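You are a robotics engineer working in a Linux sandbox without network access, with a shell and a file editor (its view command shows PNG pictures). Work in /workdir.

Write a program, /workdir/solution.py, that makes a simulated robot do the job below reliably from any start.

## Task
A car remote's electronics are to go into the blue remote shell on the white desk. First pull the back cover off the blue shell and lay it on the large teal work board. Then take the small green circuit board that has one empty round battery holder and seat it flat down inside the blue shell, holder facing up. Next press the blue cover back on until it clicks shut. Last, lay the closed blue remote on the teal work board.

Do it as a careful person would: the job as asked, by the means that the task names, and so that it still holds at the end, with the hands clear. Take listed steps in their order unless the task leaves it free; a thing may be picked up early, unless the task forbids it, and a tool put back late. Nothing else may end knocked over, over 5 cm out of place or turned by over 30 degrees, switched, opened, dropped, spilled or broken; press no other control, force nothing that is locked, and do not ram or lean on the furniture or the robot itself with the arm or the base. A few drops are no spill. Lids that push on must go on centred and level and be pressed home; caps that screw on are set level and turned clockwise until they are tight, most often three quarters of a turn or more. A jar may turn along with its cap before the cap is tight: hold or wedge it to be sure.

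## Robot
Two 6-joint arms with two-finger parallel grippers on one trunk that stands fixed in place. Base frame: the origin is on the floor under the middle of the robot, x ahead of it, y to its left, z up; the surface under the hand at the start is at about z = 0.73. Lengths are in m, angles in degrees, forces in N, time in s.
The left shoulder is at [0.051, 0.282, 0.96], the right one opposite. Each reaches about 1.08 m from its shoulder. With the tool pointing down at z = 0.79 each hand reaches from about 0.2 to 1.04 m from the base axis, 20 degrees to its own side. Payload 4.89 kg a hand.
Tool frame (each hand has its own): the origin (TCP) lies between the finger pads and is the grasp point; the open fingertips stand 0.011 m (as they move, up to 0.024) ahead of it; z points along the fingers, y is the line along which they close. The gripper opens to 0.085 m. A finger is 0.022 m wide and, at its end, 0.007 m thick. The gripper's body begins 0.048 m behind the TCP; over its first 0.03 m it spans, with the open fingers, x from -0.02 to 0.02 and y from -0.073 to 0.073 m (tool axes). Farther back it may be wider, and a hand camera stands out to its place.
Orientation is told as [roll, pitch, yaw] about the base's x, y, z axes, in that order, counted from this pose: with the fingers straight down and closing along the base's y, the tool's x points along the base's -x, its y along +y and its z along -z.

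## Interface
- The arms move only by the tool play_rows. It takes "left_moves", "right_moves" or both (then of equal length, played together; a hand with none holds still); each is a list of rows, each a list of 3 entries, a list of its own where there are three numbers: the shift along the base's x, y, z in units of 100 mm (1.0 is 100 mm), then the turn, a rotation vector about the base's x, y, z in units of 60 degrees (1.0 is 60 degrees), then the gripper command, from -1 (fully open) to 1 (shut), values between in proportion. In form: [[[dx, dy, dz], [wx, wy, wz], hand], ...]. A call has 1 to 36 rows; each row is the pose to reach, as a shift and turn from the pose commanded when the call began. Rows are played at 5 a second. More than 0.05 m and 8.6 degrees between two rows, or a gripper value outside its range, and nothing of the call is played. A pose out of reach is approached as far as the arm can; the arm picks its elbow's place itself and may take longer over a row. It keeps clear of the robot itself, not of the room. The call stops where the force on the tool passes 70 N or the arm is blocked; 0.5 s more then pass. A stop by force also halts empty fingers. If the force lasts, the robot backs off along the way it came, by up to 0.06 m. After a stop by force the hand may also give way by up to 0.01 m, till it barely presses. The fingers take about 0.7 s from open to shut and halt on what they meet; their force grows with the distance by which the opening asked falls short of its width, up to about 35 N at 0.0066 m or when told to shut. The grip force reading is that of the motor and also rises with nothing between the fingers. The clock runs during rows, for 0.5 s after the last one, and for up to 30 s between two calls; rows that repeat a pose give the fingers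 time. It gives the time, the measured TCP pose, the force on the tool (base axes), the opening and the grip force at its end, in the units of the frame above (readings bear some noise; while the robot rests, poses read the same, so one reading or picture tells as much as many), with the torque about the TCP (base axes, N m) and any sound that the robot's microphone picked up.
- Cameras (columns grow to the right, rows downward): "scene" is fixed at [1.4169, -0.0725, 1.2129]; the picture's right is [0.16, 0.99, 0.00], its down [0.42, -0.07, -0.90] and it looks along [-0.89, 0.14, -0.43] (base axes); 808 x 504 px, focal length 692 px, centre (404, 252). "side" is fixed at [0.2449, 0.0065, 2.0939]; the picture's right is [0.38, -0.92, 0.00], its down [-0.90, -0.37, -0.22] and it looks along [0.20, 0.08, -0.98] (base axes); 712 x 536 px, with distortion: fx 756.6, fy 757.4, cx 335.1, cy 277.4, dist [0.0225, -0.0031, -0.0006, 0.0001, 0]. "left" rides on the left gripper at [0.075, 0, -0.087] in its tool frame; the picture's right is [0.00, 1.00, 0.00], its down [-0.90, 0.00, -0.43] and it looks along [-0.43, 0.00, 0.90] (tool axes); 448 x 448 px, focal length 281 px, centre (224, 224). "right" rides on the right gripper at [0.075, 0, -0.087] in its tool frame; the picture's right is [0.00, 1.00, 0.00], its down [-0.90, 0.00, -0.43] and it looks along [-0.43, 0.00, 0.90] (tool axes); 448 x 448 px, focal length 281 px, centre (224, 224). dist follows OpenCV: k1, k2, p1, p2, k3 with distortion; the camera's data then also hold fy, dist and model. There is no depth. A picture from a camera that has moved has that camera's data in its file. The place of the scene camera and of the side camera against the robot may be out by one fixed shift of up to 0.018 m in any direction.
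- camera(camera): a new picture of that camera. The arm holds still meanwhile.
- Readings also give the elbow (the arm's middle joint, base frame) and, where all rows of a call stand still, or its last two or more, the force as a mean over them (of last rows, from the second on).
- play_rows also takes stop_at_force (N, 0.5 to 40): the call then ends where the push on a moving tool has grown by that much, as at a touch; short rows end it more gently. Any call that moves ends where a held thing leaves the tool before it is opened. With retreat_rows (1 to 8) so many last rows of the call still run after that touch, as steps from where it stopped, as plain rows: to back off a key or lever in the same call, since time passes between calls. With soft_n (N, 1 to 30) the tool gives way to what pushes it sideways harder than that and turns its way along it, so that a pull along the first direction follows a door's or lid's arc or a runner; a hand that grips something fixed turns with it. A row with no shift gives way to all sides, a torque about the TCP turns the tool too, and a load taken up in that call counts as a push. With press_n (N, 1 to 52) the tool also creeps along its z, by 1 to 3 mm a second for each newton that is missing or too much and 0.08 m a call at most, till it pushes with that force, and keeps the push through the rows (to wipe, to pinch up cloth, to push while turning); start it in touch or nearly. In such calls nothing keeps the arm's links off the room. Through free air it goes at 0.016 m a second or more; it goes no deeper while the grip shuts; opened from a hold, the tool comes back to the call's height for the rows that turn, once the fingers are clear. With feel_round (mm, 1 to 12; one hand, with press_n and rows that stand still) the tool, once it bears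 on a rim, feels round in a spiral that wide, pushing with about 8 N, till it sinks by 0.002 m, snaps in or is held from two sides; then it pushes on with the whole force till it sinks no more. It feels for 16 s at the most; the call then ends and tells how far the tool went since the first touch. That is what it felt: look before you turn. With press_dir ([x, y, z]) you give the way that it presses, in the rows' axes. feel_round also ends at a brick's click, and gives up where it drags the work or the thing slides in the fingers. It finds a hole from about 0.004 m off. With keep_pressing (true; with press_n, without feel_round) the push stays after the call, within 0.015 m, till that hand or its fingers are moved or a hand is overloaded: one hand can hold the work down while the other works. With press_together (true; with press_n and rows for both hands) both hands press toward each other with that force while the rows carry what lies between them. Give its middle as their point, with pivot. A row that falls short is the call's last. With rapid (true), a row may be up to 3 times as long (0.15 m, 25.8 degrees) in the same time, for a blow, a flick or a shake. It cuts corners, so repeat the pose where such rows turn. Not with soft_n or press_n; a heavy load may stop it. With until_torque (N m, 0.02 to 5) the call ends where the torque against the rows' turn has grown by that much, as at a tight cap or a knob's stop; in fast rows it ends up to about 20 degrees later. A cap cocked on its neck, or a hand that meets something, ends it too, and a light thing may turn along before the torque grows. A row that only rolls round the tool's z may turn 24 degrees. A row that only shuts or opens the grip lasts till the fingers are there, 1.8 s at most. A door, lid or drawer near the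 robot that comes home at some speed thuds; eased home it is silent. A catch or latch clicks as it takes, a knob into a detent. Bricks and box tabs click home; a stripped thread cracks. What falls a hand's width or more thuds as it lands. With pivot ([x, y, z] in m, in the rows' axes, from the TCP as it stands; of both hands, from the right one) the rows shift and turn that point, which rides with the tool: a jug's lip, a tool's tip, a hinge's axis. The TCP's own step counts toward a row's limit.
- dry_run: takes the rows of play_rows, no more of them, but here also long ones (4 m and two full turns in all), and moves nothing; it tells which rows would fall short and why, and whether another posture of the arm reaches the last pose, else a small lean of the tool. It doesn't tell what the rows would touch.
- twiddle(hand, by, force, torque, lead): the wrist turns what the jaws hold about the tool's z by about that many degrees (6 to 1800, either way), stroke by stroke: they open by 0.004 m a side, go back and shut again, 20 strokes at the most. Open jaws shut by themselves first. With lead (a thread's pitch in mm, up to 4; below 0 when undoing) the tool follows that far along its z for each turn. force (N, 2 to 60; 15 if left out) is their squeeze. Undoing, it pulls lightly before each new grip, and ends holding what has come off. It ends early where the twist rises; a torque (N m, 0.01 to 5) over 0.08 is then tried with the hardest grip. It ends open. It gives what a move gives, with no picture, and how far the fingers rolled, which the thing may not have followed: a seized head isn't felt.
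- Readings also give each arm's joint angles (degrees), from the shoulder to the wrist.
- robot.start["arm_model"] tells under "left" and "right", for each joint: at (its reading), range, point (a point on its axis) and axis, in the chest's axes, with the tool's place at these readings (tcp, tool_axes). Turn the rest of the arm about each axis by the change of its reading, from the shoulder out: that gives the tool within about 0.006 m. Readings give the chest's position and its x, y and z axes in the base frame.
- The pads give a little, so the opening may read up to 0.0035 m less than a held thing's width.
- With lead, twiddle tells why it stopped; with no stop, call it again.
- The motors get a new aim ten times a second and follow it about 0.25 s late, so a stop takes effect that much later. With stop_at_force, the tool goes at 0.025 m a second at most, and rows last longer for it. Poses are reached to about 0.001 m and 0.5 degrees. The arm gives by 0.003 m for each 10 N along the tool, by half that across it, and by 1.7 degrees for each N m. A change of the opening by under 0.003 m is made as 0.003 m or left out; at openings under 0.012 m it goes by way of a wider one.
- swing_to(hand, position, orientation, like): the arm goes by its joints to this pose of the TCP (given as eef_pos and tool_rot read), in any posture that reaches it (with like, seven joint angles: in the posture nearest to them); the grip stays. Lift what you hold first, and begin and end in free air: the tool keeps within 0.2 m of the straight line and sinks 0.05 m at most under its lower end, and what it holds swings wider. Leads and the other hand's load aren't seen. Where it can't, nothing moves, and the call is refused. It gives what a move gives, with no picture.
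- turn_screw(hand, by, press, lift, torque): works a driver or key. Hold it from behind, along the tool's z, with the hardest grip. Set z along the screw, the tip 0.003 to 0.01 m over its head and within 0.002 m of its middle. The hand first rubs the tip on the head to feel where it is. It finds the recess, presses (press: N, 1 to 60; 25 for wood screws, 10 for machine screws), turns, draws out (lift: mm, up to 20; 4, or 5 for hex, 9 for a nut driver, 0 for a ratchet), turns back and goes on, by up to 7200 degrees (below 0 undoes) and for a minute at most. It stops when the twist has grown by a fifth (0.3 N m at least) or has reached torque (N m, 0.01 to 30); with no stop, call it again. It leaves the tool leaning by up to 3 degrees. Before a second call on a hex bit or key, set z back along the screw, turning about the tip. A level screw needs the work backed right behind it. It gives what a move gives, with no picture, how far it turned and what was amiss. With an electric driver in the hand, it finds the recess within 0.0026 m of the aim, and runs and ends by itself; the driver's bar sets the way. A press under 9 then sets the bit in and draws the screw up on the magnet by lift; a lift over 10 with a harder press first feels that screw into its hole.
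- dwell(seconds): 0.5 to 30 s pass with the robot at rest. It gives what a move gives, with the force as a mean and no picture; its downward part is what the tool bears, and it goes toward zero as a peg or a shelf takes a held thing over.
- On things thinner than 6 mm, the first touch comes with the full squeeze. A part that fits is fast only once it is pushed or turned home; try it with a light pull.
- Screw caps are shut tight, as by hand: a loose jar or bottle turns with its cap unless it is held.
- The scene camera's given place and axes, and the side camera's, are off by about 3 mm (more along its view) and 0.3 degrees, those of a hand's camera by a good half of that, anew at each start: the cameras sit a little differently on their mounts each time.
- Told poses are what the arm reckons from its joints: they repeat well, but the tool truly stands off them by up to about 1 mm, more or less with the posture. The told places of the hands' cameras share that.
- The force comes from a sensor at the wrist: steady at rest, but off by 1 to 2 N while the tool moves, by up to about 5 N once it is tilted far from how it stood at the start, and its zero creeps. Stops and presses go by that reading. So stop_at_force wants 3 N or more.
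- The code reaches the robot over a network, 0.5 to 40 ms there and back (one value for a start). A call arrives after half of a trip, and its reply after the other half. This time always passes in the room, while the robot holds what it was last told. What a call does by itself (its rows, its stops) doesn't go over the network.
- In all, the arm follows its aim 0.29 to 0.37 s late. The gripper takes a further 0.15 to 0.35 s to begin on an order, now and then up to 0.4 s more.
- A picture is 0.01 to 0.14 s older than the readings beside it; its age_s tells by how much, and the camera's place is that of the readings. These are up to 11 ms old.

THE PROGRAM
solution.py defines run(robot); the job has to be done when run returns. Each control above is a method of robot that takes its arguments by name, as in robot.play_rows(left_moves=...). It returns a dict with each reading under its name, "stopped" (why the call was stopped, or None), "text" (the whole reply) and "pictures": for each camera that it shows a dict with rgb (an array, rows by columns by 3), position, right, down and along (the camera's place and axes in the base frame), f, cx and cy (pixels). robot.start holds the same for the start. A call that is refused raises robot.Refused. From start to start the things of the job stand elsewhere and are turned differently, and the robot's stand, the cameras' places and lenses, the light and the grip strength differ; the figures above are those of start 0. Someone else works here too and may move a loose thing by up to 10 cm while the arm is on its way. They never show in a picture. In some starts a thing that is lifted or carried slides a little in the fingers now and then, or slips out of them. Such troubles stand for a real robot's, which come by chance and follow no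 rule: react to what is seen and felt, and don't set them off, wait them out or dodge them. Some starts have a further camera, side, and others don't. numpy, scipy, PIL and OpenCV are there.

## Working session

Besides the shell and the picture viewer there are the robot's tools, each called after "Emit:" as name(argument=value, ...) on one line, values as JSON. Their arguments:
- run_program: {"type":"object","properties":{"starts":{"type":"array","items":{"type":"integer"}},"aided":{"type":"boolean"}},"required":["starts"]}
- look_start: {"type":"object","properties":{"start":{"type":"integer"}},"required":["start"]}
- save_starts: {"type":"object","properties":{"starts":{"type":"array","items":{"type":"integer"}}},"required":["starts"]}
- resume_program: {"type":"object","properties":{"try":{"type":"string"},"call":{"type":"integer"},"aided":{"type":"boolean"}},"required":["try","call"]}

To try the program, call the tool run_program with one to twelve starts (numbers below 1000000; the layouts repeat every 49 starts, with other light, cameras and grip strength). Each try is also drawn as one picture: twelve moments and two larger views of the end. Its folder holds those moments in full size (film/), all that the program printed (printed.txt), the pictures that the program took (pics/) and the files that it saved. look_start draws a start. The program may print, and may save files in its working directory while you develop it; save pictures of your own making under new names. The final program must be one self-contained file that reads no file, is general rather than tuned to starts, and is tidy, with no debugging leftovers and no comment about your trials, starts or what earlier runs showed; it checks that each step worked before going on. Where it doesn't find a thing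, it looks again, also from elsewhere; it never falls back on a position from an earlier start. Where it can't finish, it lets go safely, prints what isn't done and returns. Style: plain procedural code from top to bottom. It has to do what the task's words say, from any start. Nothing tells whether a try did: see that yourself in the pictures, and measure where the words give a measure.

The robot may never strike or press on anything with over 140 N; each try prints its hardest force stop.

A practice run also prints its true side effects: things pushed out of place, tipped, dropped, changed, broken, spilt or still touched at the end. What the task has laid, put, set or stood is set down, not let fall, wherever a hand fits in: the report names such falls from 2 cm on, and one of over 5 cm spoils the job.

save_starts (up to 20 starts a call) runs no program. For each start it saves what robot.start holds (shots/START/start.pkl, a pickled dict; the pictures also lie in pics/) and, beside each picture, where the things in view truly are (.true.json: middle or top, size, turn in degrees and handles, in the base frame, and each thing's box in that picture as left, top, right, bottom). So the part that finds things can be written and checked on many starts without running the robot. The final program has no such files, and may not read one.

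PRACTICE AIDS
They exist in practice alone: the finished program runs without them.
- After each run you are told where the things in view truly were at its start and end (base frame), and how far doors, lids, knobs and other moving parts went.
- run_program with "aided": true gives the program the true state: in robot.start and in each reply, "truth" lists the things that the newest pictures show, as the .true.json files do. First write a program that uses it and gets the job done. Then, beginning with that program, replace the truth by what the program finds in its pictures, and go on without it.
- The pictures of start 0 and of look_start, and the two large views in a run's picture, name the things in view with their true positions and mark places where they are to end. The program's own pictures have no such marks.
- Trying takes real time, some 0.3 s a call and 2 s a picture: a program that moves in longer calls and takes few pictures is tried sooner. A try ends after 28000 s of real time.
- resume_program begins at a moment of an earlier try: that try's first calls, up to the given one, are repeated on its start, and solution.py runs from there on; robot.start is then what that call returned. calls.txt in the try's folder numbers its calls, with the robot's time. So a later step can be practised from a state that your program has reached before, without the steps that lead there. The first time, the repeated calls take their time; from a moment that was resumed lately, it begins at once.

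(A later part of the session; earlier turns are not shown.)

Emit:
run_program(starts=[1,2,5,12,17,21,33,37,40,45], aided=true)

```text
start 1: the program ran to its end; ended at 376 s after 277 calls; force stops 0; side effects: none; picture: runs/017_start1/film.png
truly, at the start (base frame, m): new remote shell middle [0.637, -0.09, 0.735], turned -180.0 degrees; work board middle [0.574, 0.264, 0.736], turned -50.0 degrees; grey remote's circuit board middle [0.632, -0.164, 0.732], turned 21.0 degrees; blue remote's front shell top [0.63, -0.09, 0.736], turned -180.0 degrees; coin cell middle [0.592, -0.315, 0.736], turned -90.0 degrees; coin cell middle [0.589, -0.345, 0.736], turned -90.0 degrees; small plastic bag middle [0.613, 0.215, 0.744]; cell tray middle [0.59, -0.345, 0.733], turned 90.0 degrees; coin cell middle [0.592, -0.375, 0.736], turned -90.0 degrees; small plastic bag middle [0.608, 0.298, 0.744]; cell tester button middle [0.721, -0.365, 0.755], slid to -0.0 (shut 0.0, open 0.002); signal tester button middle [0.736, -0.275, 0.755], slid to -0.0 (shut 0.0, open 0.002); cell tester middle [0.715, -0.365, 0.742], turned -90.0 degrees; signal tester middle [0.73, -0.275, 0.741], turned -90.0 degrees; remote shell middle [0.657, -0.469, 0.741], turned 176.0 degrees; open plastic bag middle [0.6, 0.405, 0.789]
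truly, at the end (base frame, m): new remote shell middle [0.607, 0.07, 0.747], turned 179.0 degrees; work board middle [0.574, 0.264, 0.736], turned -50.0 degrees; grey remote's circuit board middle [0.63, -0.165, 0.732], turned 91.0 degrees; blue remote's front shell top [0.6, 0.07, 0.748], turned 179.0 degrees; small plastic bag middle [0.613, 0.215, 0.744]; coin cell middle [0.592, -0.315, 0.736], turned -90.0 degrees; coin cell middle [0.589, -0.345, 0.736], turned -90.0 degrees; cell tray middle [0.59, -0.345, 0.733], turned 90.0 degrees; coin cell middle [0.592, -0.375, 0.736], turned -90.0 degrees; small plastic bag middle [0.608, 0.298, 0.744]; open plastic bag middle [0.6, 0.405, 0.789]; remote back cover middle [0.6, 0.07, 0.754], turned 180.0 degrees; cell tester button middle [0.721, -0.365, 0.755], slid to -0.0 (shut 0.0, open 0.002); cell tester middle [0.715, -0.365, 0.742], turned -90.0 degrees; remote shell middle [0.657, -0.469, 0.741], turned 176.0 degrees; signal tester button middle [0.736, -0.275, 0.755], slid to -0.0 (shut 0.0, open 0.002)
truly, parts that move: cell tester button slides from 0 (shut) to 2 (open) mm: -0 at the start, -0 to -0 on the way, -0 at the end; signal tester button slides from 0 (shut) to 2 (open) mm: -0 at the start, -0 to -0 on the way, -0 at the end; grey remote cell clip slides from 0 (shut) to 3 (open) mm: -0 at the start, -0 to -0 on the way, -0 at the end
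 now the measured one [ 0.6266 -0.1527  0.7801]
 211.7 beside r [0.6266, -0.1527, 0.7801] [0.2, -0.1, 68.4] F [-0.2, 0.7, 0.2] w 0.0 29.2 [] ('pcb', (array([ 0.63 , -0.165,  0.732]), 91.0, 0, [0.73, 0.734]))
 221.4 rim r [0.6119, -0.0742, 0.762] [0.0, 0.0, -164.6] F [-0.3, 0.4, 0.2] w 0.0 29.4 [] ('pcb', (array([ 0.63 , -0.165,  0.732]), 91.0, 0, [0.73, 0.734])) ('shell', (array([ 0.628, -0.089,  0.735]), -179.0, 3, [0.73, 0.74]))
 223.6 dropped r [0.6119, -0.0742, 0.762] [0.0, 0.0, -164.6] F [-0.28, 0.41, -0.08] w 0.0328 0.0 [] ('pcb', (array([ 0.63 , -0.165,  0.732]), 91.0, 0, [0.73, 0.734])) ('shell', (array([ 0.628, -0.089,  0.735]), -180.0, 0, [0.73, 0.739]))
 304.3 cover top l [0.6054, 0.0677, 0.7723] [-0.4, 0.1, -5.6] F [0.5, -0.9, 0.2] w 0.0 26.0 [] ('cover', (array([0.605, 0.068, 0.745]), 174.0, 0, [0.742, 0.749]))
 311.2 cover gripped l [0.5951, 0.0689, 0.7649] [-0.4, 0.0, -5.6] F [0.32, -0.25, 0.52] w 0.0396 39.5 [] ('cover', (array([0.605, 0.068, 0.745]), 174.0, 0, [0.742, 0.749]))
 315.6 beside l [0.7135, -0.0216, 0.7827] [0.2, -0.4, 2.0] F [0.04, -0.84, 0.22] w 0.0396 40.0 [] ('cover', (array([ 0.724, -0.021,  0.763]), -178.0, 1, [0.76, 0.767]))
 323.9 cover on l [0.6705, -0.0786, 0.7629] [0.2, -0.3, 2.0] F [0.4, -1.1, 2.1] w 0.0396 39.5 [] ('cover', (array([ 0.681, -0.078,  0.744]), -178.0, 1, [0.74, 0.747])) ('shell', (array([ 0.68 , -0.078,  0.735]), -178.0, 1, [0.73, 0.739]))
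 333.1 top l [0.6817, -0.0781, 0.7705] [0.2, -0.3, 2.0] F [0.6, 0.2, 1.2] w 0.0 30.2 [] ('cover', (array([ 0.68 , -0.078,  0.743]), -178.0, 0, [0.74, 0.747]))
 341.2 press 24 l [0.6817, -0.0778, 0.7687] [0.2, -0.3, 2.0] F [-5.05, 3.14, 22.78] w 0.0 29.5 ['heard: snap']
 354.4 cover top l [0.6812, -0.0779, 0.7692] [-0.1, 0.3, 2.1] F [0.8, -0.9, 1.4] w 0.0 30.1 [] ('cover', (array([ 0.681, -0.078,  0.742]), -178.0, 0, [0.739, 0.746]))
 361.4 cover gripped l [0.6706, -0.0785, 0.7623] [-0.1, 0.3, 2.1] F [1.02, -0.61, -0.05] w 0.0396 39.5 [] ('cover', (array([ 0.68 , -0.078,  0.742]), -178.0, 0, [0.739, 0.746]))
 363.7 up l [0.6707, -0.0779, 0.7921] [-0.1, 0.3, 2.1] F [-0.19, -0.94, -0.17] w 0.0396 39.3 [] ('cover', (array([ 0.68 , -0.078,  0.772]), -178.0, 0, [0.769, 0.775])) ('shell', (array([ 0.68 , -0.078,  0.764]), -179.0, 0, [0.76, 0.768]))
 369.9 down l [0.5902, 0.0697, 0.7745] [-0.1, -0.2, 0.0] F [0.3, -1.2, 0.7] w 0.0396 39.6 [] ('cover', (array([0.6  , 0.07 , 0.754]), 180.0, 0, [0.751, 0.758])) ('shell', (array([0.6  , 0.07 , 0.747]), 179.0, 0, [0.742, 0.751]))

start 2: the program ran to its end; ended at 395 s after 281 calls; force stops 0; side effects: none; picture: runs/017_start2/film.png
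truly, at the start (base frame, m): new remote shell middle [0.537, -0.14, 0.735], turned -180.0 degrees; work board middle [0.516, 0.24, 0.736], turned -23.0 degrees; grey remote's circuit board middle [0.674, -0.142, 0.732], turned 146.0 degrees; blue remote's front shell top [0.53, -0.14, 0.736], turned -180.0 degrees; remote back cover middle [0.53, -0.14, 0.742], turned -180.0 degrees; signal tester button middle [0.636, -0.325, 0.755], slid to -0.0 (shut 0.0, open 0.002); plastic job tag middle [0.632, -0.23, 0.731], turned -94.0 degrees; signal tester middle [0.63, -0.325, 0.741], turned -90.0 degrees; bag of spare parts middle [0.702, 0.331, 0.769]; plastic job tag middle [0.679, -0.218, 0.731], turned -87.0 degrees; coin cell middle [0.492, -0.365, 0.736], turned -90.0 degrees; cell tester button middle [0.621, -0.415, 0.755], slid to -0.0 (shut 0.0, open 0.002); open plastic bag middle [0.5, 0.355, 0.789]; coin cell middle [0.489, -0.395, 0.736], turned -90.0 degrees; cell tray middle [0.49, -0.395, 0.733], turned 90.0 degrees; cell tester middle [0.615, -0.415, 0.742], turned -90.0 degrees
truly, at the end (base frame, m): new remote shell middle [0.541, -0.055, 0.735], turned -157.0 degrees; work board middle [0.516, 0.24, 0.736], turned -23.0 degrees; grey remote's circuit board middle [0.534, -0.054, 0.74], turned -160.0 degrees; blue remote's front shell top [0.534, -0.057, 0.736], turned -157.0 degrees; open plastic bag middle [0.5, 0.355, 0.789]; small plastic bag middle [0.508, 0.248, 0.744]; small plastic bag middle [0.513, 0.165, 0.744]; coin cell middle [0.492, -0.365, 0.736], turned -90.0 degrees; signal tester button middle [0.636, -0.325, 0.755], slid to -0.0 (shut 0.0, open 0.002); coin cell middle [0.489, -0.395, 0.736], turned -90.0 degrees;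 cell tray middle [0.49, -0.395, 0.733], turned 90.0 degrees; signal tester middle [0.63, -0.325, 0.741], turned -90.0 degrees; cell tester button middle [0.621, -0.415, 0.755], slid to -0.0 (shut 0.0, open 0.002); coin cell middle [0.492, -0.425, 0.736], turned -90.0 degrees; cell tester middle [0.615, -0.415, 0.742], turned -90.0 degrees; plastic job tag middle [0.632, -0.23, 0.731], turned -94.0 degrees
truly, parts that move: signal tester button slides from 0 (shut) to 2 (open) mm: -0 at the start, -0 to -0 on the way, -0 at the end; cell tester button slides from 0 (shut) to 2 (open) mm: -0 at the start, -0 to -0 on the way, -0 at the end; grey remote cell clip slides from 0 (shut) to 3 (open) mm: -0 at the start, -0 to -0 on the way, -0 at the end
]), 146.0, 0, [0.755, 0.759]))
 217.6 beside r [0.4797, -0.1903, 0.7799] [-0.1, 0.1, 179.8] F [0.18, -0.24, -0.2] w 0.0247 23.4 [] ('pcb', (array([ 0.495, -0.19 ,  0.757]), -180.0, 0, [0.755, 0.759]))
 225.4 rim r [0.518, -0.058, 0.7635] [0.4, 0.1, -159.3] F [0.4, 0.1, 1.2] w 0.0247 23.5 [] ('pcb', (array([ 0.532, -0.053,  0.741]), -159.0, 0, [0.739, 0.743])) ('shell', (array([ 0.533, -0.056,  0.735]), -156.0, 1, [0.73, 0.739]))
 227.5 dropped r [0.518, -0.058, 0.7636] [0.5, 0.1, -159.3] F [0.16, -0.3, 0.1] w 0.0333 0.0 [] ('pcb', (array([ 0.531, -0.052,  0.74 ]), -160.0, 7, [0.736, 0.744])) ('shell', (array([ 0.533, -0.056,  0.735]), -156.0, 0, [0.73, 0.739]))
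 309.2 cover top l [0.6206, 0.0802, 0.7723] [0.1, 0.1, 0.2] F [0.3, -1.0, 0.7] w 0.0 14.2 [] ('cover', (array([0.62 , 0.08 , 0.745]), 180.0, 0, [0.742, 0.749]))
 316.1 cover gripped l [0.61, 0.0793, 0.7651] [0.1, 0.1, 0.2] F [0.45, -0.95, 0.39] w 0.0395 24.4 [] ('cover', (array([0.62 , 0.08 , 0.745]), -180.0, 0, [0.742, 0.749]))
 320.1 beside l [0.5426, 0.0088, 0.7835] [-0.2, 0.1, 23.9] F [0.46, -0.89, -0.11] w 0.0395 24.3 [] ('cover', (array([0.552, 0.013, 0.764]), -156.0, 0, [0.76, 0.767]))
 328.0 cover on l [0.5238, -0.0602, 0.7652] [-0.1, 0.1, 23.9] F [0.2, -0.2, 1.1] w 0.0395 24.1 [] ('cover', (array([ 0.533, -0.056,  0.746]), -156.0, 0, [0.742, 0.749])) ('shell', (array([ 0.533, -0.056,  0.735]), -156.0, 2, [0.73, 0.74]))
 337.5 top l [0.533, -0.0566, 0.7722] [-0.1, 0.1, 23.9] F [0.1, -1.0, 1.9] w 0.0 17.7 [] ('cover', (array([ 0.533, -0.056,  0.745]), -158.0, 3, [0.74, 0.75]))
 345.9 press 24 l [0.5337, -0.0567, 0.7704] [-0.3, 0.1, 23.9] F [-2.8, 0.38, 22.73] w 0.0 18.0 ['heard: click, click']
 371.3 cover top l [0.5333, -0.0568, 0.7725] [0.3, -0.2, 21.3] F [0.2, -0.6, 1.5] w 0.0 17.8 [] ('cover', (array([ 0.534, -0.057,  0.745]), -159.0, 3, [0.739, 0.75]))
 378.5 cover gripped l [0.5251, -0.0611, 0.7651] [0.3, -0.2, 21.2] F [0.55, -0.86, 0.3] w 0.0395 23.6 [] ('cover', (array([ 0.534, -0.058,  0.745]), -158.0, 4, [0.739, 0.751]))
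 380.8 up l [0.5246, -0.0611, 0.7949] [0.3, -0.2, 21.2] F [0.64, -0.77, -0.79] w 0.0395 23.7 [] ('cover', (array([ 0.534, -0.057,  0.775]), -158.0, 4, [0.769, 0.781])) ('shell', (array([ 0.534, -0.057,  0.735]), -157.0, 0, [0.73, 0.739]))
 388.4 down l [0.6104, 0.0804, 0.768] [-0.1, 0.1, 0.2] F [0.4, -0.7, 0.4] w 0.0395 23.3 [] ('cover', (array([0.62 , 0.081, 0.748]), -180.0, 4, [0.742, 0.754])) ('shell', (array([ 0.534, -0.057,  0.735]), -157.0, 0, [0.73, 0.739]))

start 5: the program ran to its end; ended at 380 s after 275 calls; force stops 0; side effects: none; picture: runs/017_start5/film.png
truly, at the start (base frame, m): new remote shell middle [0.587, -0.09, 0.735], turned -180.0 degrees; work board middle [0.578, 0.199, 0.736], turned 14.0 degrees; grey remote's circuit board middle [0.517, -0.178, 0.732], turned -91.0 degrees; blue remote's front shell top [0.58, -0.09, 0.736], turned -180.0 degrees; cell tester button middle [0.671, -0.365, 0.755], slid to -0.0 (shut 0.0, open 0.002); cell tester middle [0.665, -0.365, 0.742], turned -90.0 degrees; signal tester button middle [0.686, -0.275, 0.755], slid to -0.0 (shut 0.0, open 0.002); signal tester middle [0.68, -0.275, 0.741], turned -90.0 degrees; coin cell middle [0.542, -0.375, 0.736], turned -90.0 degrees; coin cell middle [0.539, -0.345, 0.736], turned -90.0 degrees; coin cell middle [0.542, -0.315, 0.736], turned -90.0 degrees; cell tray middle [0.54, -0.345, 0.733], turned 90.0 degrees; remote shell middle [0.607, -0.469, 0.741], turned 176.0 degrees; used cell pot middle [0.772, -0.39, 0.753], turned -90.0 degrees; remote shell middle [0.693, -0.469, 0.741], turned 3.0 degrees; thin coin cell middle [0.772, -0.378, 0.735], turned -90.0 degrees
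truly, at the end (base frame, m): new remote shell middle [0.557, 0.08, 0.747], turned -180.0 degrees; work board middle [0.578, 0.199, 0.736], turned 14.0 degrees; grey remote's circuit board middle [0.551, 0.08, 0.75], turned -180.0 degrees; blue remote's front shell top [0.55, 0.08, 0.748], turned -180.0 degrees; small plastic bag middle [0.563, 0.215, 0.744]; coin cell middle [0.542, -0.315, 0.736], turned -90.0 degrees; coin cell middle [0.539, -0.345, 0.736], turned -90.0 degrees; cell tray middle [0.54, -0.345, 0.733], turned 90.0 degrees; small plastic bag middle [0.558, 0.298, 0.744]; coin cell middle [0.542, -0.375, 0.736], turned -90.0 degrees; remote back cover middle [0.55, 0.08, 0.754], turned 180.0 degrees; cell tester button middle [0.671, -0.365, 0.755], slid to -0.0 (shut 0.0, open 0.002); open plastic bag middle [0.548, 0.411, 0.783]; cell tester middle [0.665, -0.365, 0.742], turned -90.0 degrees; signal tester button middle [0.686, -0.275, 0.755], slid to -0.0 (shut 0.0, open 0.002); signal tester middle [0.68, -0.275, 0.741], turned -90.0 degrees
truly, parts that move: cell tester button slides from 0 (shut) to 2 (open) mm: -0 at the start, -0 to -0 on the way, -0 at the end; signal tester button slides from 0 (shut) to 2 (open) mm: -0 at the start, -0 to -0 on the way, -0 at the end; grey remote cell clip slides from 0 (shut) to 3 (open) mm: -0 at the start, -0 to -0 on the way, -0 at the end
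]), -92.0, 0, [0.755, 0.758]))
 219.9 beside r [0.5301, -0.1406, 0.7792] [0.2, 0.1, 179.9] F [-0.5, -0.35, 0.53] w 0.0248 40.0 [] ('pcb', (array([ 0.545, -0.141,  0.756]), 179.0, 0, [0.754, 0.758]))
 228.0 rim r [0.5632, -0.0896, 0.7628] [-0.3, 0.2, 179.3] F [-0.4, -0.1, 2.0] w 0.0248 39.0 [] ('pcb', (array([ 0.578, -0.09 ,  0.74 ]), 179.0, 1, [0.737, 0.742])) ('shell', (array([ 0.578, -0.09 ,  0.735]), 179.0, 0, [0.73, 0.739]))
 230.0 dropped r [0.5632, -0.0896, 0.7628] [-0.3, 0.2, 179.3] F [-0.35, -0.1, 0.59] w 0.0329 0.1 [] ('pcb', (array([ 0.578, -0.09 ,  0.738]), 179.0, 0, [0.736, 0.74])) ('shell', (array([ 0.578, -0.09 ,  0.735]), 179.0, 0, [0.73, 0.739]))
 310.2 cover top l [0.5502, 0.0798, 0.7731] [0.0, 0.0, 0.4] F [-1.5, 0.0, 0.0] w 0.0 29.7 [] ('cover', (array([0.55 , 0.08 , 0.745]), 180.0, 0, [0.742, 0.749]))
 317.2 cover gripped l [0.5404, 0.0795, 0.7657] [-0.1, -0.1, 0.3] F [0.01, -0.08, 0.03] w 0.0396 40.0 [] ('cover', (array([0.549, 0.079, 0.745]), 180.0, 0, [0.742, 0.749]))
 321.6 beside l [0.6134, -0.0357, 0.7833] [0.1, 0.2, -1.1] F [-0.33, -0.29, -0.61] w 0.0396 39.7 [] ('cover', (array([ 0.622, -0.036,  0.763]), 179.0, 0, [0.759, 0.767]))
 329.8 cover on l [0.5688, -0.0902, 0.7638] [-0.1, -0.3, -1.1] F [-0.3, -0.1, 1.1] w 0.0396 39.2 [] ('cover', (array([ 0.578, -0.091,  0.743]), 179.0, 0, [0.74, 0.747])) ('shell', (array([ 0.577, -0.09 ,  0.735]), 179.0, 0, [0.73, 0.739]))
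 338.9 top l [0.578, -0.0904, 0.7716] [-0.1, -0.3, -1.1] F [-0.5, -0.3, 1.2] w 0.0 29.4 [] ('cover', (array([ 0.578, -0.091,  0.743]), 179.0, 0, [0.74, 0.747]))
 345.5 press 20 l [0.5779, -0.0903, 0.7697] [-0.2, -0.3, -1.1] F [-4.73, 2.4, 18.41] w 0.0 30.4 ['heard: snap']
 358.1 cover top l [0.5784, -0.0902, 0.7703] [0.1, 0.4, -1.6] F [-0.7, -0.4, 1.1] w 0.0 30.2 [] ('cover', (array([ 0.578, -0.091,  0.742]), 178.0, 0, [0.739, 0.746]))
 365.2 cover gripped l [0.5681, -0.0896, 0.7638] [0.1, 0.4, -1.6] F [-0.43, -0.12, -0.42] w 0.0396 39.9 [] ('cover', (array([ 0.578, -0.09 ,  0.742]), 178.0, 0, [0.739, 0.746]))
 367.4 up l [0.5677, -0.0894, 0.7931] [0.1, 0.4, -1.6] F [-0.78, -0.87, -1.88] w 0.0396 40.0 [] ('cover', (array([ 0.577, -0.09 ,  0.772]), 178.0, 0, [0.768, 0.775])) ('shell', (array([ 0.577, -0.09 ,  0.764]), 179.0, 0, [0.76, 0.768]))
 373.5 down l [0.5405, 0.08, 0.7756] [0.2, -0.1, -0.1] F [-0.9, -1.2, 0.9] w 0.0396 39.6 [] ('cover', (array([0.551, 0.08 , 0.754]), 180.0, 0, [0.751, 0.758])) ('shell', (array([0.551, 0.08 , 0.747]), -180.0, 0, [0.742, 0.751]))

start 12: the program ran to its end; ended at 375 s after 273 calls; force stops 0; side effects: none; picture: runs/017_start12/film.png
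truly, at the start (base frame, m): new remote shell middle [0.587, -0.14, 0.735], turned -180.0 degrees; work board middle [0.631, 0.082, 0.736], turned 177.0 degrees; grey remote's circuit board middle [0.567, -0.197, 0.732], turned 164.0 degrees; blue remote's front shell top [0.58, -0.14, 0.736], turned -180.0 degrees; cell tester button middle [0.671, -0.415, 0.755], slid to -0.0 (shut 0.0, open 0.002); cell tester middle [0.665, -0.415, 0.742], turned -90.0 degrees; coin cell middle [0.542, -0.425, 0.736], turned -90.0 degrees; coin cell middle [0.539, -0.395, 0.736], turned -90.0 degrees; cell tray middle [0.54, -0.395, 0.733], turned 90.0 degrees; coin cell middle [0.542, -0.365, 0.736], turned -90.0 degrees; remote shell middle [0.607, -0.519, 0.741], turned 176.0 degrees; signal tester button middle [0.686, -0.325, 0.755], slid to -0.0 (shut 0.0, open 0.002); signal tester middle [0.68, -0.325, 0.741], turned -90.0 degrees; remote shell middle [0.693, -0.519, 0.741], turned 3.0 degrees; remote shell middle [0.607, -0.577, 0.741], turned 1.0 degrees; used cell pot middle [0.772, -0.44, 0.753], turned -90.0 degrees
truly, at the end (base frame, m): new remote shell middle [0.588, -0.02, 0.747], turned 180.0 degrees; work board middle [0.631, 0.082, 0.736], turned 177.0 degrees; grey remote's circuit board middle [0.581, -0.02, 0.75], turned -180.0 degrees; blue remote's front shell top [0.581, -0.02, 0.748], turned 180.0 degrees; small plastic bag middle [0.558, 0.248, 0.744]; small plastic bag middle [0.563, 0.165, 0.744]; open plastic bag middle [0.55, 0.355, 0.777]; coin cell middle [0.542, -0.365, 0.736], turned -90.0 degrees; coin cell middle [0.539, -0.395, 0.736], turned -90.0 degrees; cell tray middle [0.54, -0.395, 0.733], turned 90.0 degrees; coin cell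 middle [0.542, -0.425, 0.736], turned -90.0 degrees; signal tester button middle [0.686, -0.325, 0.755], slid to -0.0 (shut 0.0, open 0.002); cell tester button middle [0.671, -0.415, 0.755], slid to -0.0 (shut 0.0, open 0.002); signal tester middle [0.68, -0.325, 0.741], turned -90.0 degrees; cell tester middle [0.665, -0.415, 0.742], turned -90.0 degrees; plastic job tag middle [0.682, -0.23, 0.731], turned -94.0 degrees
truly, parts that move: cell tester button slides from 0 (shut) to 2 (open) mm: -0 at the start, -0 to -0 on the way, -0 at the end; signal tester button slides from 0 (shut) to 2 (open) mm: -0 at the start, -0 to -0 on the way, -0 at the end; grey remote cell clip slides from 0 (shut) to 3 (open) mm: -0 at the start, -0 to -0 on the way, -0 at the end
.754, 0.758]))
 216.0 beside r [0.5298, -0.1898, 0.7799] [0.1, 0.0, 179.7] F [-0.06, 0.08, 0.22] w 0.0248 29.8 [] ('pcb', (array([ 0.545, -0.19 ,  0.756]), -180.0, 1, [0.754, 0.759]))
 224.0 rim r [0.5657, -0.1395, 0.7628] [-0.1, -0.3, -179.2] F [-0.9, 0.3, 2.1] w 0.0248 30.2 [] ('pcb', (array([ 0.58 , -0.139,  0.739]), -179.0, 1, [0.737, 0.742])) ('shell', (array([ 0.58 , -0.139,  0.735]), -179.0, 0, [0.73, 0.739]))
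 226.0 dropped r [0.5657, -0.1395, 0.7622] [-0.1, -0.3, -179.2] F [-0.63, 0.09, 1.46] w 0.0328 0.1 [] ('pcb', (array([ 0.58 , -0.139,  0.738]), -179.0, 0, [0.736, 0.74])) ('shell', (array([ 0.58 , -0.139,  0.735]), -179.0, 0, [0.73, 0.739]))
 306.6 cover top l [0.5798, -0.0198, 0.7729] [0.2, -0.1, 0.3] F [0.0, -0.2, 0.7] w 0.0 24.5 [] ('cover', (array([ 0.58 , -0.02 ,  0.745]), 180.0, 0, [0.742, 0.749]))
 313.9 cover gripped l [0.5701, -0.0202, 0.7662] [0.2, -0.1, 0.3] F [-0.05, -0.39, 0.38] w 0.0396 30.0 [] ('cover', (array([ 0.58 , -0.02 ,  0.745]), 180.0, 0, [0.742, 0.749]))
 317.6 beside l [0.6139, -0.0837, 0.7836] [0.2, 0.0, 0.8] F [-0.12, -0.35, -0.18] w 0.0396 29.8 [] ('cover', (array([ 0.624, -0.083,  0.763]), -180.0, 0, [0.759, 0.766]))
 325.5 cover on l [0.5708, -0.1392, 0.7652] [0.2, -0.1, 2.9] F [-0.1, -0.5, 1.1] w 0.0396 29.3 [] ('cover', (array([ 0.581, -0.139,  0.743]), -179.0, 1, [0.74, 0.747])) ('shell', (array([ 0.58 , -0.139,  0.734]), -179.0, 1, [0.73, 0.739]))
 335.5 top l [0.5801, -0.1391, 0.7711] [0.2, -0.1, 2.9] F [-0.1, 0.1, 2.0] w 0.0 19.6 [] ('cover', (array([ 0.58 , -0.139,  0.743]), -179.0, 0, [0.74, 0.747]))
 340.5 press 16 l [0.5799, -0.139, 0.7689] [0.0, -0.1, 2.9] F [-3.34, 0.24, 14.67] w 0.0 20.2 ['heard: snap']
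 353.7 cover top l [0.5797, -0.139, 0.7698] [0.2, 0.3, 0.9] F [-0.5, -0.1, 1.5] w 0.0 20.7 [] ('cover', (array([ 0.58 , -0.139,  0.742]), -179.0, 0, [0.739, 0.746]))
 360.6 cover gripped l [0.5695, -0.1396, 0.7629] [0.2, 0.3, 0.9] F [0.06, -0.42, 0.08] w 0.0396 29.6 [] ('cover', (array([ 0.58 , -0.139,  0.742]), -179.0, 0, [0.739, 0.746]))
 362.9 up l [0.5703, -0.1394, 0.7931] [0.2, 0.3, 0.9] F [-0.35, -0.29, -0.49] w 0.0396 29.9 [] ('cover', (array([ 0.581, -0.139,  0.773]), -179.0, 0, [0.769, 0.776])) ('shell', (array([ 0.581, -0.139,  0.765]), -179.0, 0, [0.761, 0.769]))
 368.7 down l [0.57, -0.0197, 0.775] [-0.2, 0.0, 0.0] F [0.1, -0.3, 1.6] w 0.0396 29.9 [] ('cover', (array([ 0.581, -0.02 ,  0.754]), 180.0, 0, [0.751, 0.758])) ('shell', (array([ 0.581, -0.02 ,  0.747]), 180.0, 0, [0.742, 0.751]))

start 17: the program ran to its end; ended at 388 s after 277 calls; force stops 0; side effects: none; picture: runs/017_start17/film.png
truly, at the start (base frame, m): new remote shell middle [0.637, -0.09, 0.735], turned -180.0 degrees; work board middle [0.65, 0.17, 0.736], turned -168.0 degrees; grey remote's circuit board middle [0.846, -0.291, 0.732], turned -78.0 degrees; blue remote's front shell top [0.63, -0.09, 0.736], turned -180.0 degrees; cell tester button middle [0.721, -0.365, 0.755], slid to -0.0 (shut 0.0, open 0.002); coin cell middle [0.592, -0.375, 0.736], turned -90.0 degrees; coin cell middle [0.589, -0.345, 0.736], turned -90.0 degrees; cell tray middle [0.59, -0.345, 0.733], turned 90.0 degrees; coin cell middle [0.592, -0.315, 0.736], turned -90.0 degrees; remote shell middle [0.657, -0.469, 0.741], turned 176.0 degrees; cell tester middle [0.715, -0.365, 0.742], turned -90.0 degrees; small plastic bag middle [0.613, 0.215, 0.744]; signal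 tester button middle [0.736, -0.275, 0.755], slid to -0.0 (shut 0.0, open 0.002); remote shell middle [0.657, -0.527, 0.741], turned 1.0 degrees; signal tester middle [0.73, -0.275, 0.741], turned -90.0 degrees; remote shell middle [0.743, -0.469, 0.741], turned 3.0 degrees
truly, at the end (base frame, m): new remote shell middle [0.616, 0.049, 0.747], turned 180.0 degrees; work board middle [0.651, 0.188, 0.736], turned -169.0 degrees; grey remote's circuit board middle [0.61, -0.157, 0.732], turned 156.0 degrees; blue remote's front shell top [0.609, 0.05, 0.748], turned 180.0 degrees; small plastic bag middle [0.613, 0.231, 0.744]; coin cell middle [0.592, -0.315, 0.736], turned -90.0 degrees; coin cell middle [0.589, -0.345, 0.736], turned -90.0 degrees; cell tray middle [0.59, -0.345, 0.733], turned 90.0 degrees; coin cell middle [0.592, -0.375, 0.736], turned -90.0 degrees; small plastic bag middle [0.608, 0.315, 0.744]; open plastic bag middle [0.6, 0.407, 0.777]; remote back cover middle [0.609, 0.05, 0.754], turned -180.0 degrees; cell tester button middle [0.721, -0.365, 0.755], slid to -0.0 (shut 0.0, open 0.002); cell tester middle [0.715, -0.365, 0.742], turned -90.0 degrees; remote shell middle [0.657, -0.469, 0.741], turned 176.0 degrees; signal tester button middle [0.735, -0.276, 0.755], slid to -0.0 (shut 0.0, open 0.002)
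truly, parts that move: cell tester button slides from 0 (shut) to 2 (open) mm: -0 at the start, -0 to -0 on the way, -0 at the end; signal tester button slides from 0 (shut) to 2 (open) mm: -0 at the start, -0 to -0 on the way, -0 at the end; grey remote cell clip slides from 0 (shut) to 3 (open) mm: -0 at the start, -0 to -0 on the way, -0 at the end
anded pose is now the measured one [ 0.5806 -0.1401  0.779 ]
 222.2 beside r [0.5806, -0.1401, 0.779] [-0.4, 0.1, 179.6] F [0.4, -0.8, -0.7] w 0.0 19.3 [] ('pcb', (array([ 0.61 , -0.157,  0.732]), 156.0, 0, [0.73, 0.734]))
 231.2 rim r [0.6371, -0.0339, 0.7554] [0.1, 0.2, -161.8] F [0.3, -0.2, 0.0] w 0.0 19.3 [] ('pcb', (array([ 0.61 , -0.157,  0.732]), 156.0, 0, [0.73, 0.734])) ('shell', (array([ 0.634, -0.09 ,  0.735]), 180.0, 0, [0.73, 0.739]))
 233.4 dropped r [0.6372, -0.0342, 0.7559] [0.1, 0.2, -161.8] F [0.73, -1.35, 0.72] w 0.0324 0.0 [] ('pcb', (array([ 0.61 , -0.157,  0.732]), 156.0, 0, [0.73, 0.734])) ('shell', (array([ 0.634, -0.09 ,  0.735]), 180.0, 0, [0.73, 0.739]))
 314.9 cover top l [0.6113, 0.0667, 0.7731] [-0.2, 0.0, -2.9] F [-0.3, 0.7, 1.5] w 0.0 19.4 [] ('cover', (array([0.611, 0.067, 0.745]), 177.0, 0, [0.742, 0.749]))
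 322.1 cover gripped l [0.6007, 0.0675, 0.766] [-0.2, 0.0, -2.9] F [0.06, 0.01, 1.33] w 0.0397 22.7 [] ('cover', (array([0.611, 0.067, 0.745]), 177.0, 0, [0.742, 0.749]))
 326.5 beside l [0.6686, -0.0349, 0.7838] [0.1, 0.0, -0.4] F [-0.19, 0.06, 0.48] w 0.0397 23.4 [] ('cover', (array([ 0.678, -0.035,  0.763]), 180.0, 0, [0.76, 0.767]))
 334.8 cover on l [0.6238, -0.0902, 0.7643] [0.1, 0.0, 0.1] F [0.0, 0.1, 1.6] w 0.0397 23.8 [] ('cover', (array([ 0.634, -0.09 ,  0.744]), -180.0, 0, [0.74, 0.747])) ('shell', (array([ 0.634, -0.09 ,  0.735]), 180.0, 0, [0.73, 0.739]))
 344.3 top l [0.6348, -0.0901, 0.771] [0.1, 0.0, 0.1] F [-0.6, 0.1, 1.5] w 0.0 14.2 [] ('cover', (array([ 0.634, -0.09 ,  0.743]), -180.0, 0, [0.74, 0.747]))
 352.6 press 24 l [0.6352, -0.0901, 0.7693] [0.1, -0.2, 0.1] F [-3.8, 4.93, 23.04] w 0.0 14.1 ['heard: snap']
 366.0 cover top l [0.6344, -0.0901, 0.7699] [0.1, 0.0, 0.1] F [-0.4, 0.9, 1.8] w 0.0 13.9 [] ('cover', (array([ 0.634, -0.09 ,  0.742]), -180.0, 0, [0.739, 0.746]))
 373.1 cover gripped l [0.6243, -0.0901, 0.7631] [0.1, 0.0, 0.1] F [-0.09, 0.57, 0.54] w 0.0397 23.9 [] ('cover', (array([ 0.634, -0.09 ,  0.742]), -180.0, 0, [0.739, 0.746]))
 375.4 up l [0.6242, -0.0899, 0.7922] [0.1, 0.0, 0.1] F [-0.14, 0.1, -0.38] w 0.0397 23.7 [] ('cover', (array([ 0.634, -0.09 ,  0.771]), -180.0, 0, [0.768, 0.775])) ('shell', (array([ 0.634, -0.09 ,  0.764]), 180.0, 0, [0.76, 0.768]))
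 381.3 down l [0.5992, 0.0498, 0.7751] [0.1, 0.0, 0.1] F [0.5, 0.1, 2.2] w 0.0397 23.7 [] ('cover', (array([0.609, 0.049, 0.754]), -180.0, 0, [0.751, 0.758])) ('shell', (array([0.609, 0.049, 0.747]), 180.0, 0, [0.742, 0.751]))

start 21: the program ran to its end; ended at 358 s after 270 calls; force stops 0; side effects: none; picture: runs/017_start21/film.png
truly, at the start (base frame, m): new remote shell middle [0.637, -0.14, 0.735], turned -180.0 degrees; work board middle [0.639, 0.132, 0.736], turned 1.0 degrees; grey remote's circuit board middle [0.55, -0.249, 0.732], turned 71.0 degrees; blue remote's front shell top [0.63, -0.14, 0.736], turned -180.0 degrees; small plastic bag middle [0.613, 0.165, 0.744]; coin cell middle [0.592, -0.365, 0.736], turned -90.0 degrees; coin cell middle [0.589, -0.395, 0.736], turned -90.0 degrees; cell tray middle [0.59, -0.395, 0.733], turned 90.0 degrees; small plastic bag middle [0.608, 0.248, 0.744]; remote back cover middle [0.63, -0.14, 0.742], turned -180.0 degrees; coin cell middle [0.592, -0.425, 0.736], turned -90.0 degrees; signal tester button middle [0.736, -0.325, 0.755], slid to -0.0 (shut 0.0, open 0.002); signal tester middle [0.73, -0.325, 0.741], turned -90.0 degrees; cell tester button middle [0.721, -0.415, 0.755], slid to -0.0 (shut 0.0, open 0.002); plastic job tag middle [0.732, -0.23, 0.731], turned -94.0 degrees; cell tester middle [0.715, -0.415, 0.742], turned -90.0 degrees
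truly, at the end (base frame, m): new remote shell middle [0.638, 0.029, 0.747], turned 179.0 degrees; work board middle [0.639, 0.132, 0.736], turned 1.0 degrees; grey remote's circuit board middle [0.631, 0.03, 0.75], turned 180.0 degrees; blue remote's front shell top [0.631, 0.029, 0.748], turned 179.0 degrees; small plastic bag middle [0.608, 0.248, 0.744]; open plastic bag middle [0.6, 0.355, 0.777]; coin cell middle [0.592, -0.365, 0.736], turned -90.0 degrees; small plastic bag middle [0.613, 0.165, 0.744]; coin cell middle [0.589, -0.395, 0.736], turned -90.0 degrees; cell tray middle [0.59, -0.395, 0.733], turned 90.0 degrees; coin cell middle [0.592, -0.425, 0.736], turned -90.0 degrees; signal tester button middle [0.736, -0.325, 0.755], slid to -0.0 (shut 0.0, open 0.002); remote back cover middle [0.631, 0.029, 0.754], turned -180.0 degrees; cell tester button middle [0.721, -0.415, 0.755], slid to -0.0 (shut 0.0, open 0.002); signal tester middle [0.73, -0.325, 0.741], turned -90.0 degrees; cell tester middle [0.715, -0.415, 0.742], turned -90.0 degrees
truly, parts that move: signal tester button slides from 0 (shut) to 2 (open) mm: -0 at the start, -0 to -0 on the way, -0 at the end; cell tester button slides from 0 (shut) to 2 (open) mm: -0 at the start, -0 to -0 on the way, -0 at the end; grey remote cell clip slides from 0 (shut) to 3 (open) mm: -0 at the start, -0 to -0 on the way, -0 at the end
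  0.756]), 71.0, 0, [0.754, 0.758]))
 204.0 beside r [0.5813, -0.1906, 0.7792] [0.0, -0.1, 179.6] F [-0.13, 0.14, 0.25] w 0.0248 29.4 [] ('pcb', (array([ 0.596, -0.19 ,  0.756]), 179.0, 0, [0.754, 0.759]))
 212.4 rim r [0.6196, -0.1256, 0.7621] [-0.1, 0.2, 125.5] F [0.4, 0.4, 2.2] w 0.0248 29.6 [] ('pcb', (array([ 0.628, -0.138,  0.74 ]), 125.0, 0, [0.737, 0.742])) ('shell', (array([ 0.628, -0.138,  0.735]), 125.0, 0, [0.73, 0.739]))
 214.4 dropped r [0.6196, -0.1257, 0.7622] [-0.1, 0.2, 125.5] F [0.41, 0.15, 0.73] w 0.0328 0.0 [] ('pcb', (array([ 0.628, -0.138,  0.738]), 125.0, 0, [0.736, 0.74])) ('shell', (array([ 0.628, -0.138,  0.735]), 125.0, 0, [0.73, 0.739]))
 290.9 cover top l [0.6304, 0.0291, 0.7734] [0.3, 0.0, 0.3] F [-0.9, 0.1, 1.3] w 0.0 21.6 [] ('cover', (array([0.63 , 0.029, 0.745]), 180.0, 0, [0.742, 0.749]))
 297.7 cover gripped l [0.6202, 0.0291, 0.7659] [0.3, 0.0, 0.3] F [-0.79, 0.6, 0.91] w 0.0396 29.3 [] ('cover', (array([0.629, 0.029, 0.745]), -180.0, 0, [0.742, 0.749]))
 302.3 beside l [0.6928, -0.1346, 0.7843] [-0.2, 0.0, -55.3] F [0.02, 0.42, 0.75] w 0.0396 29.3 [] ('cover', (array([ 0.697, -0.142,  0.763]), 124.0, 0, [0.76, 0.767]))
 310.2 cover on l [0.6236, -0.1316, 0.7644] [-0.1, -0.1, -54.3] F [-0.5, 0.1, 2.3] w 0.0396 30.1 [] ('cover', (array([ 0.628, -0.139,  0.743]), 125.0, 0, [0.74, 0.747])) ('shell', (array([ 0.628, -0.139,  0.735]), 124.0, 0, [0.73, 0.739]))
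 319.3 top l [0.6282, -0.1377, 0.7716] [-0.1, -0.1, -54.3] F [-0.7, 0.6, 2.5] w 0.0 20.0 [] ('cover', (array([ 0.628, -0.139,  0.743]), 125.0, 0, [0.74, 0.747]))
 324.0 press 16 l [0.6282, -0.1376, 0.7697] [0.0, -0.1, -54.3] F [-3.99, 3.47, 14.43] w 0.0 20.4 ['heard: snap']
 336.7 cover top l [0.6281, -0.1393, 0.7704] [-0.1, 0.0, -54.8] F [-0.2, 0.2, 1.6] w 0.0 19.8 [] ('cover', (array([ 0.628, -0.139,  0.742]), 125.0, 0, [0.739, 0.746]))
 343.4 cover gripped l [0.622, -0.131, 0.7635] [0.1, 0.0, -54.8] F [0.1, -0.72, 1.47] w 0.0396 29.0 [] ('cover', (array([ 0.628, -0.14 ,  0.742]), 125.0, 0, [0.739, 0.746]))
 345.6 up l [0.6222, -0.1312, 0.7932] [0.1, 0.0, -54.8] F [-0.64, 0.34, -0.16] w 0.0396 29.5 [] ('cover', (array([ 0.628, -0.14 ,  0.772]), 125.0, 0, [0.769, 0.776])) ('shell', (array([ 0.628, -0.14 ,  0.765]), 124.0, 0, [0.76, 0.769]))
 351.9 down l [0.6208, 0.0291, 0.7752] [-0.1, 0.2, -0.1] F [-1.4, 0.3, 1.4] w 0.0396 29.3 [] ('cover', (array([0.631, 0.029, 0.754]), -180.0, 0, [0.751, 0.758])) ('shell', (array([0.63 , 0.029, 0.746]), 179.0, 0, [0.742, 0.751]))

start 33: the program ran to its end; ended at 363 s after 271 calls; force stops 0; side effects: none; picture: runs/017_start33/film.png
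truly, at the start (base frame, m): new remote shell middle [0.537, -0.09, 0.735], turned -180.0 degrees; work board middle [0.559, 0.189, 0.736], turned 14.0 degrees; grey remote's circuit board middle [0.451, -0.102, 0.732], turned 70.0 degrees; blue remote's front shell top [0.53, -0.09, 0.736], turned -180.0 degrees; small plastic bag middle [0.513, 0.215, 0.744]; small plastic bag middle [0.508, 0.298, 0.744]; signal tester button middle [0.636, -0.275, 0.755], slid to -0.0 (shut 0.0, open 0.002); coin cell middle [0.492, -0.315, 0.736], turned -90.0 degrees; remote back cover middle [0.53, -0.09, 0.742], turned -180.0 degrees; signal tester middle [0.63, -0.275, 0.741], turned -90.0 degrees; coin cell middle [0.489, -0.345, 0.736], turned -90.0 degrees; cell tray middle [0.49, -0.345, 0.733], turned 90.0 degrees; plastic job tag middle [0.632, -0.18, 0.731], turned -94.0 degrees; cell tester button middle [0.621, -0.365, 0.755], slid to -0.0 (shut 0.0, open 0.002); coin cell middle [0.492, -0.375, 0.736], turned -90.0 degrees; cell tester middle [0.615, -0.365, 0.742], turned -90.0 degrees
truly, at the end (base frame, m): new remote shell middle [0.497, 0.06, 0.747], turned 180.0 degrees; work board middle [0.559, 0.189, 0.736], turned 14.0 degrees; grey remote's circuit board middle [0.49, 0.06, 0.75], turned 180.0 degrees; blue remote's front shell top [0.49, 0.06, 0.748], turned 180.0 degrees; small plastic bag middle [0.513, 0.215, 0.744]; coin cell middle [0.492, -0.315, 0.736], turned -90.0 degrees; small plastic bag middle [0.508, 0.298, 0.744]; coin cell middle [0.489, -0.345, 0.736], turned -90.0 degrees; cell tray middle [0.49, -0.345, 0.733], turned 90.0 degrees; cell tester button middle [0.621, -0.365, 0.755], slid to -0.0 (shut 0.0, open 0.002); coin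 cell middle [0.492, -0.375, 0.736], turned -90.0 degrees; signal tester button middle [0.636, -0.275, 0.755], slid to -0.0 (shut 0.0, open 0.002); cell tester middle [0.615, -0.365, 0.742], turned -90.0 degrees; signal tester middle [0.63, -0.275, 0.741], turned -90.0 degrees; remote back cover middle [0.49, 0.06, 0.754], turned -180.0 degrees; open plastic bag middle [0.499, 0.409, 0.777]
truly, parts that move: signal tester button slides from 0 (shut) to 2 (open) mm: -0 at the start, -0 to -0 on the way, -0 at the end; cell tester button slides from 0 (shut) to 2 (open) mm: -0 at the start, -0 to -0 on the way, -0 at the end; grey remote cell clip slides from 0 (shut) to 3 (open) mm: -0 at the start, -0 to -0 on the way, -0 at the end
69.0, 0, [0.754, 0.758]))
 208.8 beside r [0.4805, -0.1403, 0.7791] [-0.2, -0.1, 179.9] F [-0.41, 0.77, 0.4] w 0.0249 42.7 [] ('pcb', (array([ 0.495, -0.14 ,  0.756]), 179.0, 1, [0.754, 0.759]))
 216.5 rim r [0.5228, -0.1515, 0.7624] [0.0, 0.0, 159.1] F [-0.7, 0.9, 2.3] w 0.0249 42.6 [] ('pcb', (array([ 0.536, -0.157,  0.739]), 159.0, 0, [0.737, 0.742])) ('shell', (array([ 0.537, -0.157,  0.735]), 159.0, 0, [0.73, 0.739]))
 218.5 dropped r [0.5226, -0.1515, 0.7616] [0.0, 0.0, 159.1] F [-0.72, 0.76, 2.14] w 0.0337 0.0 [] ('pcb', (array([ 0.536, -0.157,  0.738]), 159.0, 0, [0.736, 0.74])) ('shell', (array([ 0.537, -0.157,  0.735]), 159.0, 0, [0.73, 0.739]))
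 296.1 cover top l [0.4897, 0.0604, 0.7729] [-0.3, -0.4, -0.9] F [0.0, 0.3, 0.0] w 0.0 34.3 [] ('cover', (array([0.49 , 0.06 , 0.745]), 179.0, 0, [0.742, 0.749]))
 303.1 cover gripped l [0.4799, 0.0608, 0.7659] [-0.3, -0.4, -0.9] F [-0.16, 0.15, -0.03] w 0.0396 42.1 [] ('cover', (array([0.491, 0.061, 0.745]), 179.0, 0, [0.742, 0.749]))
 308.1 beside l [0.589, -0.1181, 0.7835] [0.1, -0.1, -20.8] F [0.13, 0.01, -0.51] w 0.0396 43.1 [] ('cover', (array([ 0.599, -0.122,  0.763]), 159.0, 0, [0.759, 0.767]))
 316.0 cover on l [0.527, -0.1532, 0.7639] [0.1, -0.1, -21.2] F [-0.1, 0.5, 1.0] w 0.0396 42.0 [] ('cover', (array([ 0.537, -0.157,  0.743]), 159.0, 0, [0.74, 0.747])) ('shell', (array([ 0.537, -0.157,  0.735]), 159.0, 0, [0.73, 0.739]))
 325.2 top l [0.5373, -0.1572, 0.7709] [0.1, -0.1, -21.1] F [0.0, -0.1, 1.5] w 0.0 33.1 [] ('cover', (array([ 0.537, -0.157,  0.743]), 159.0, 0, [0.74, 0.747]))
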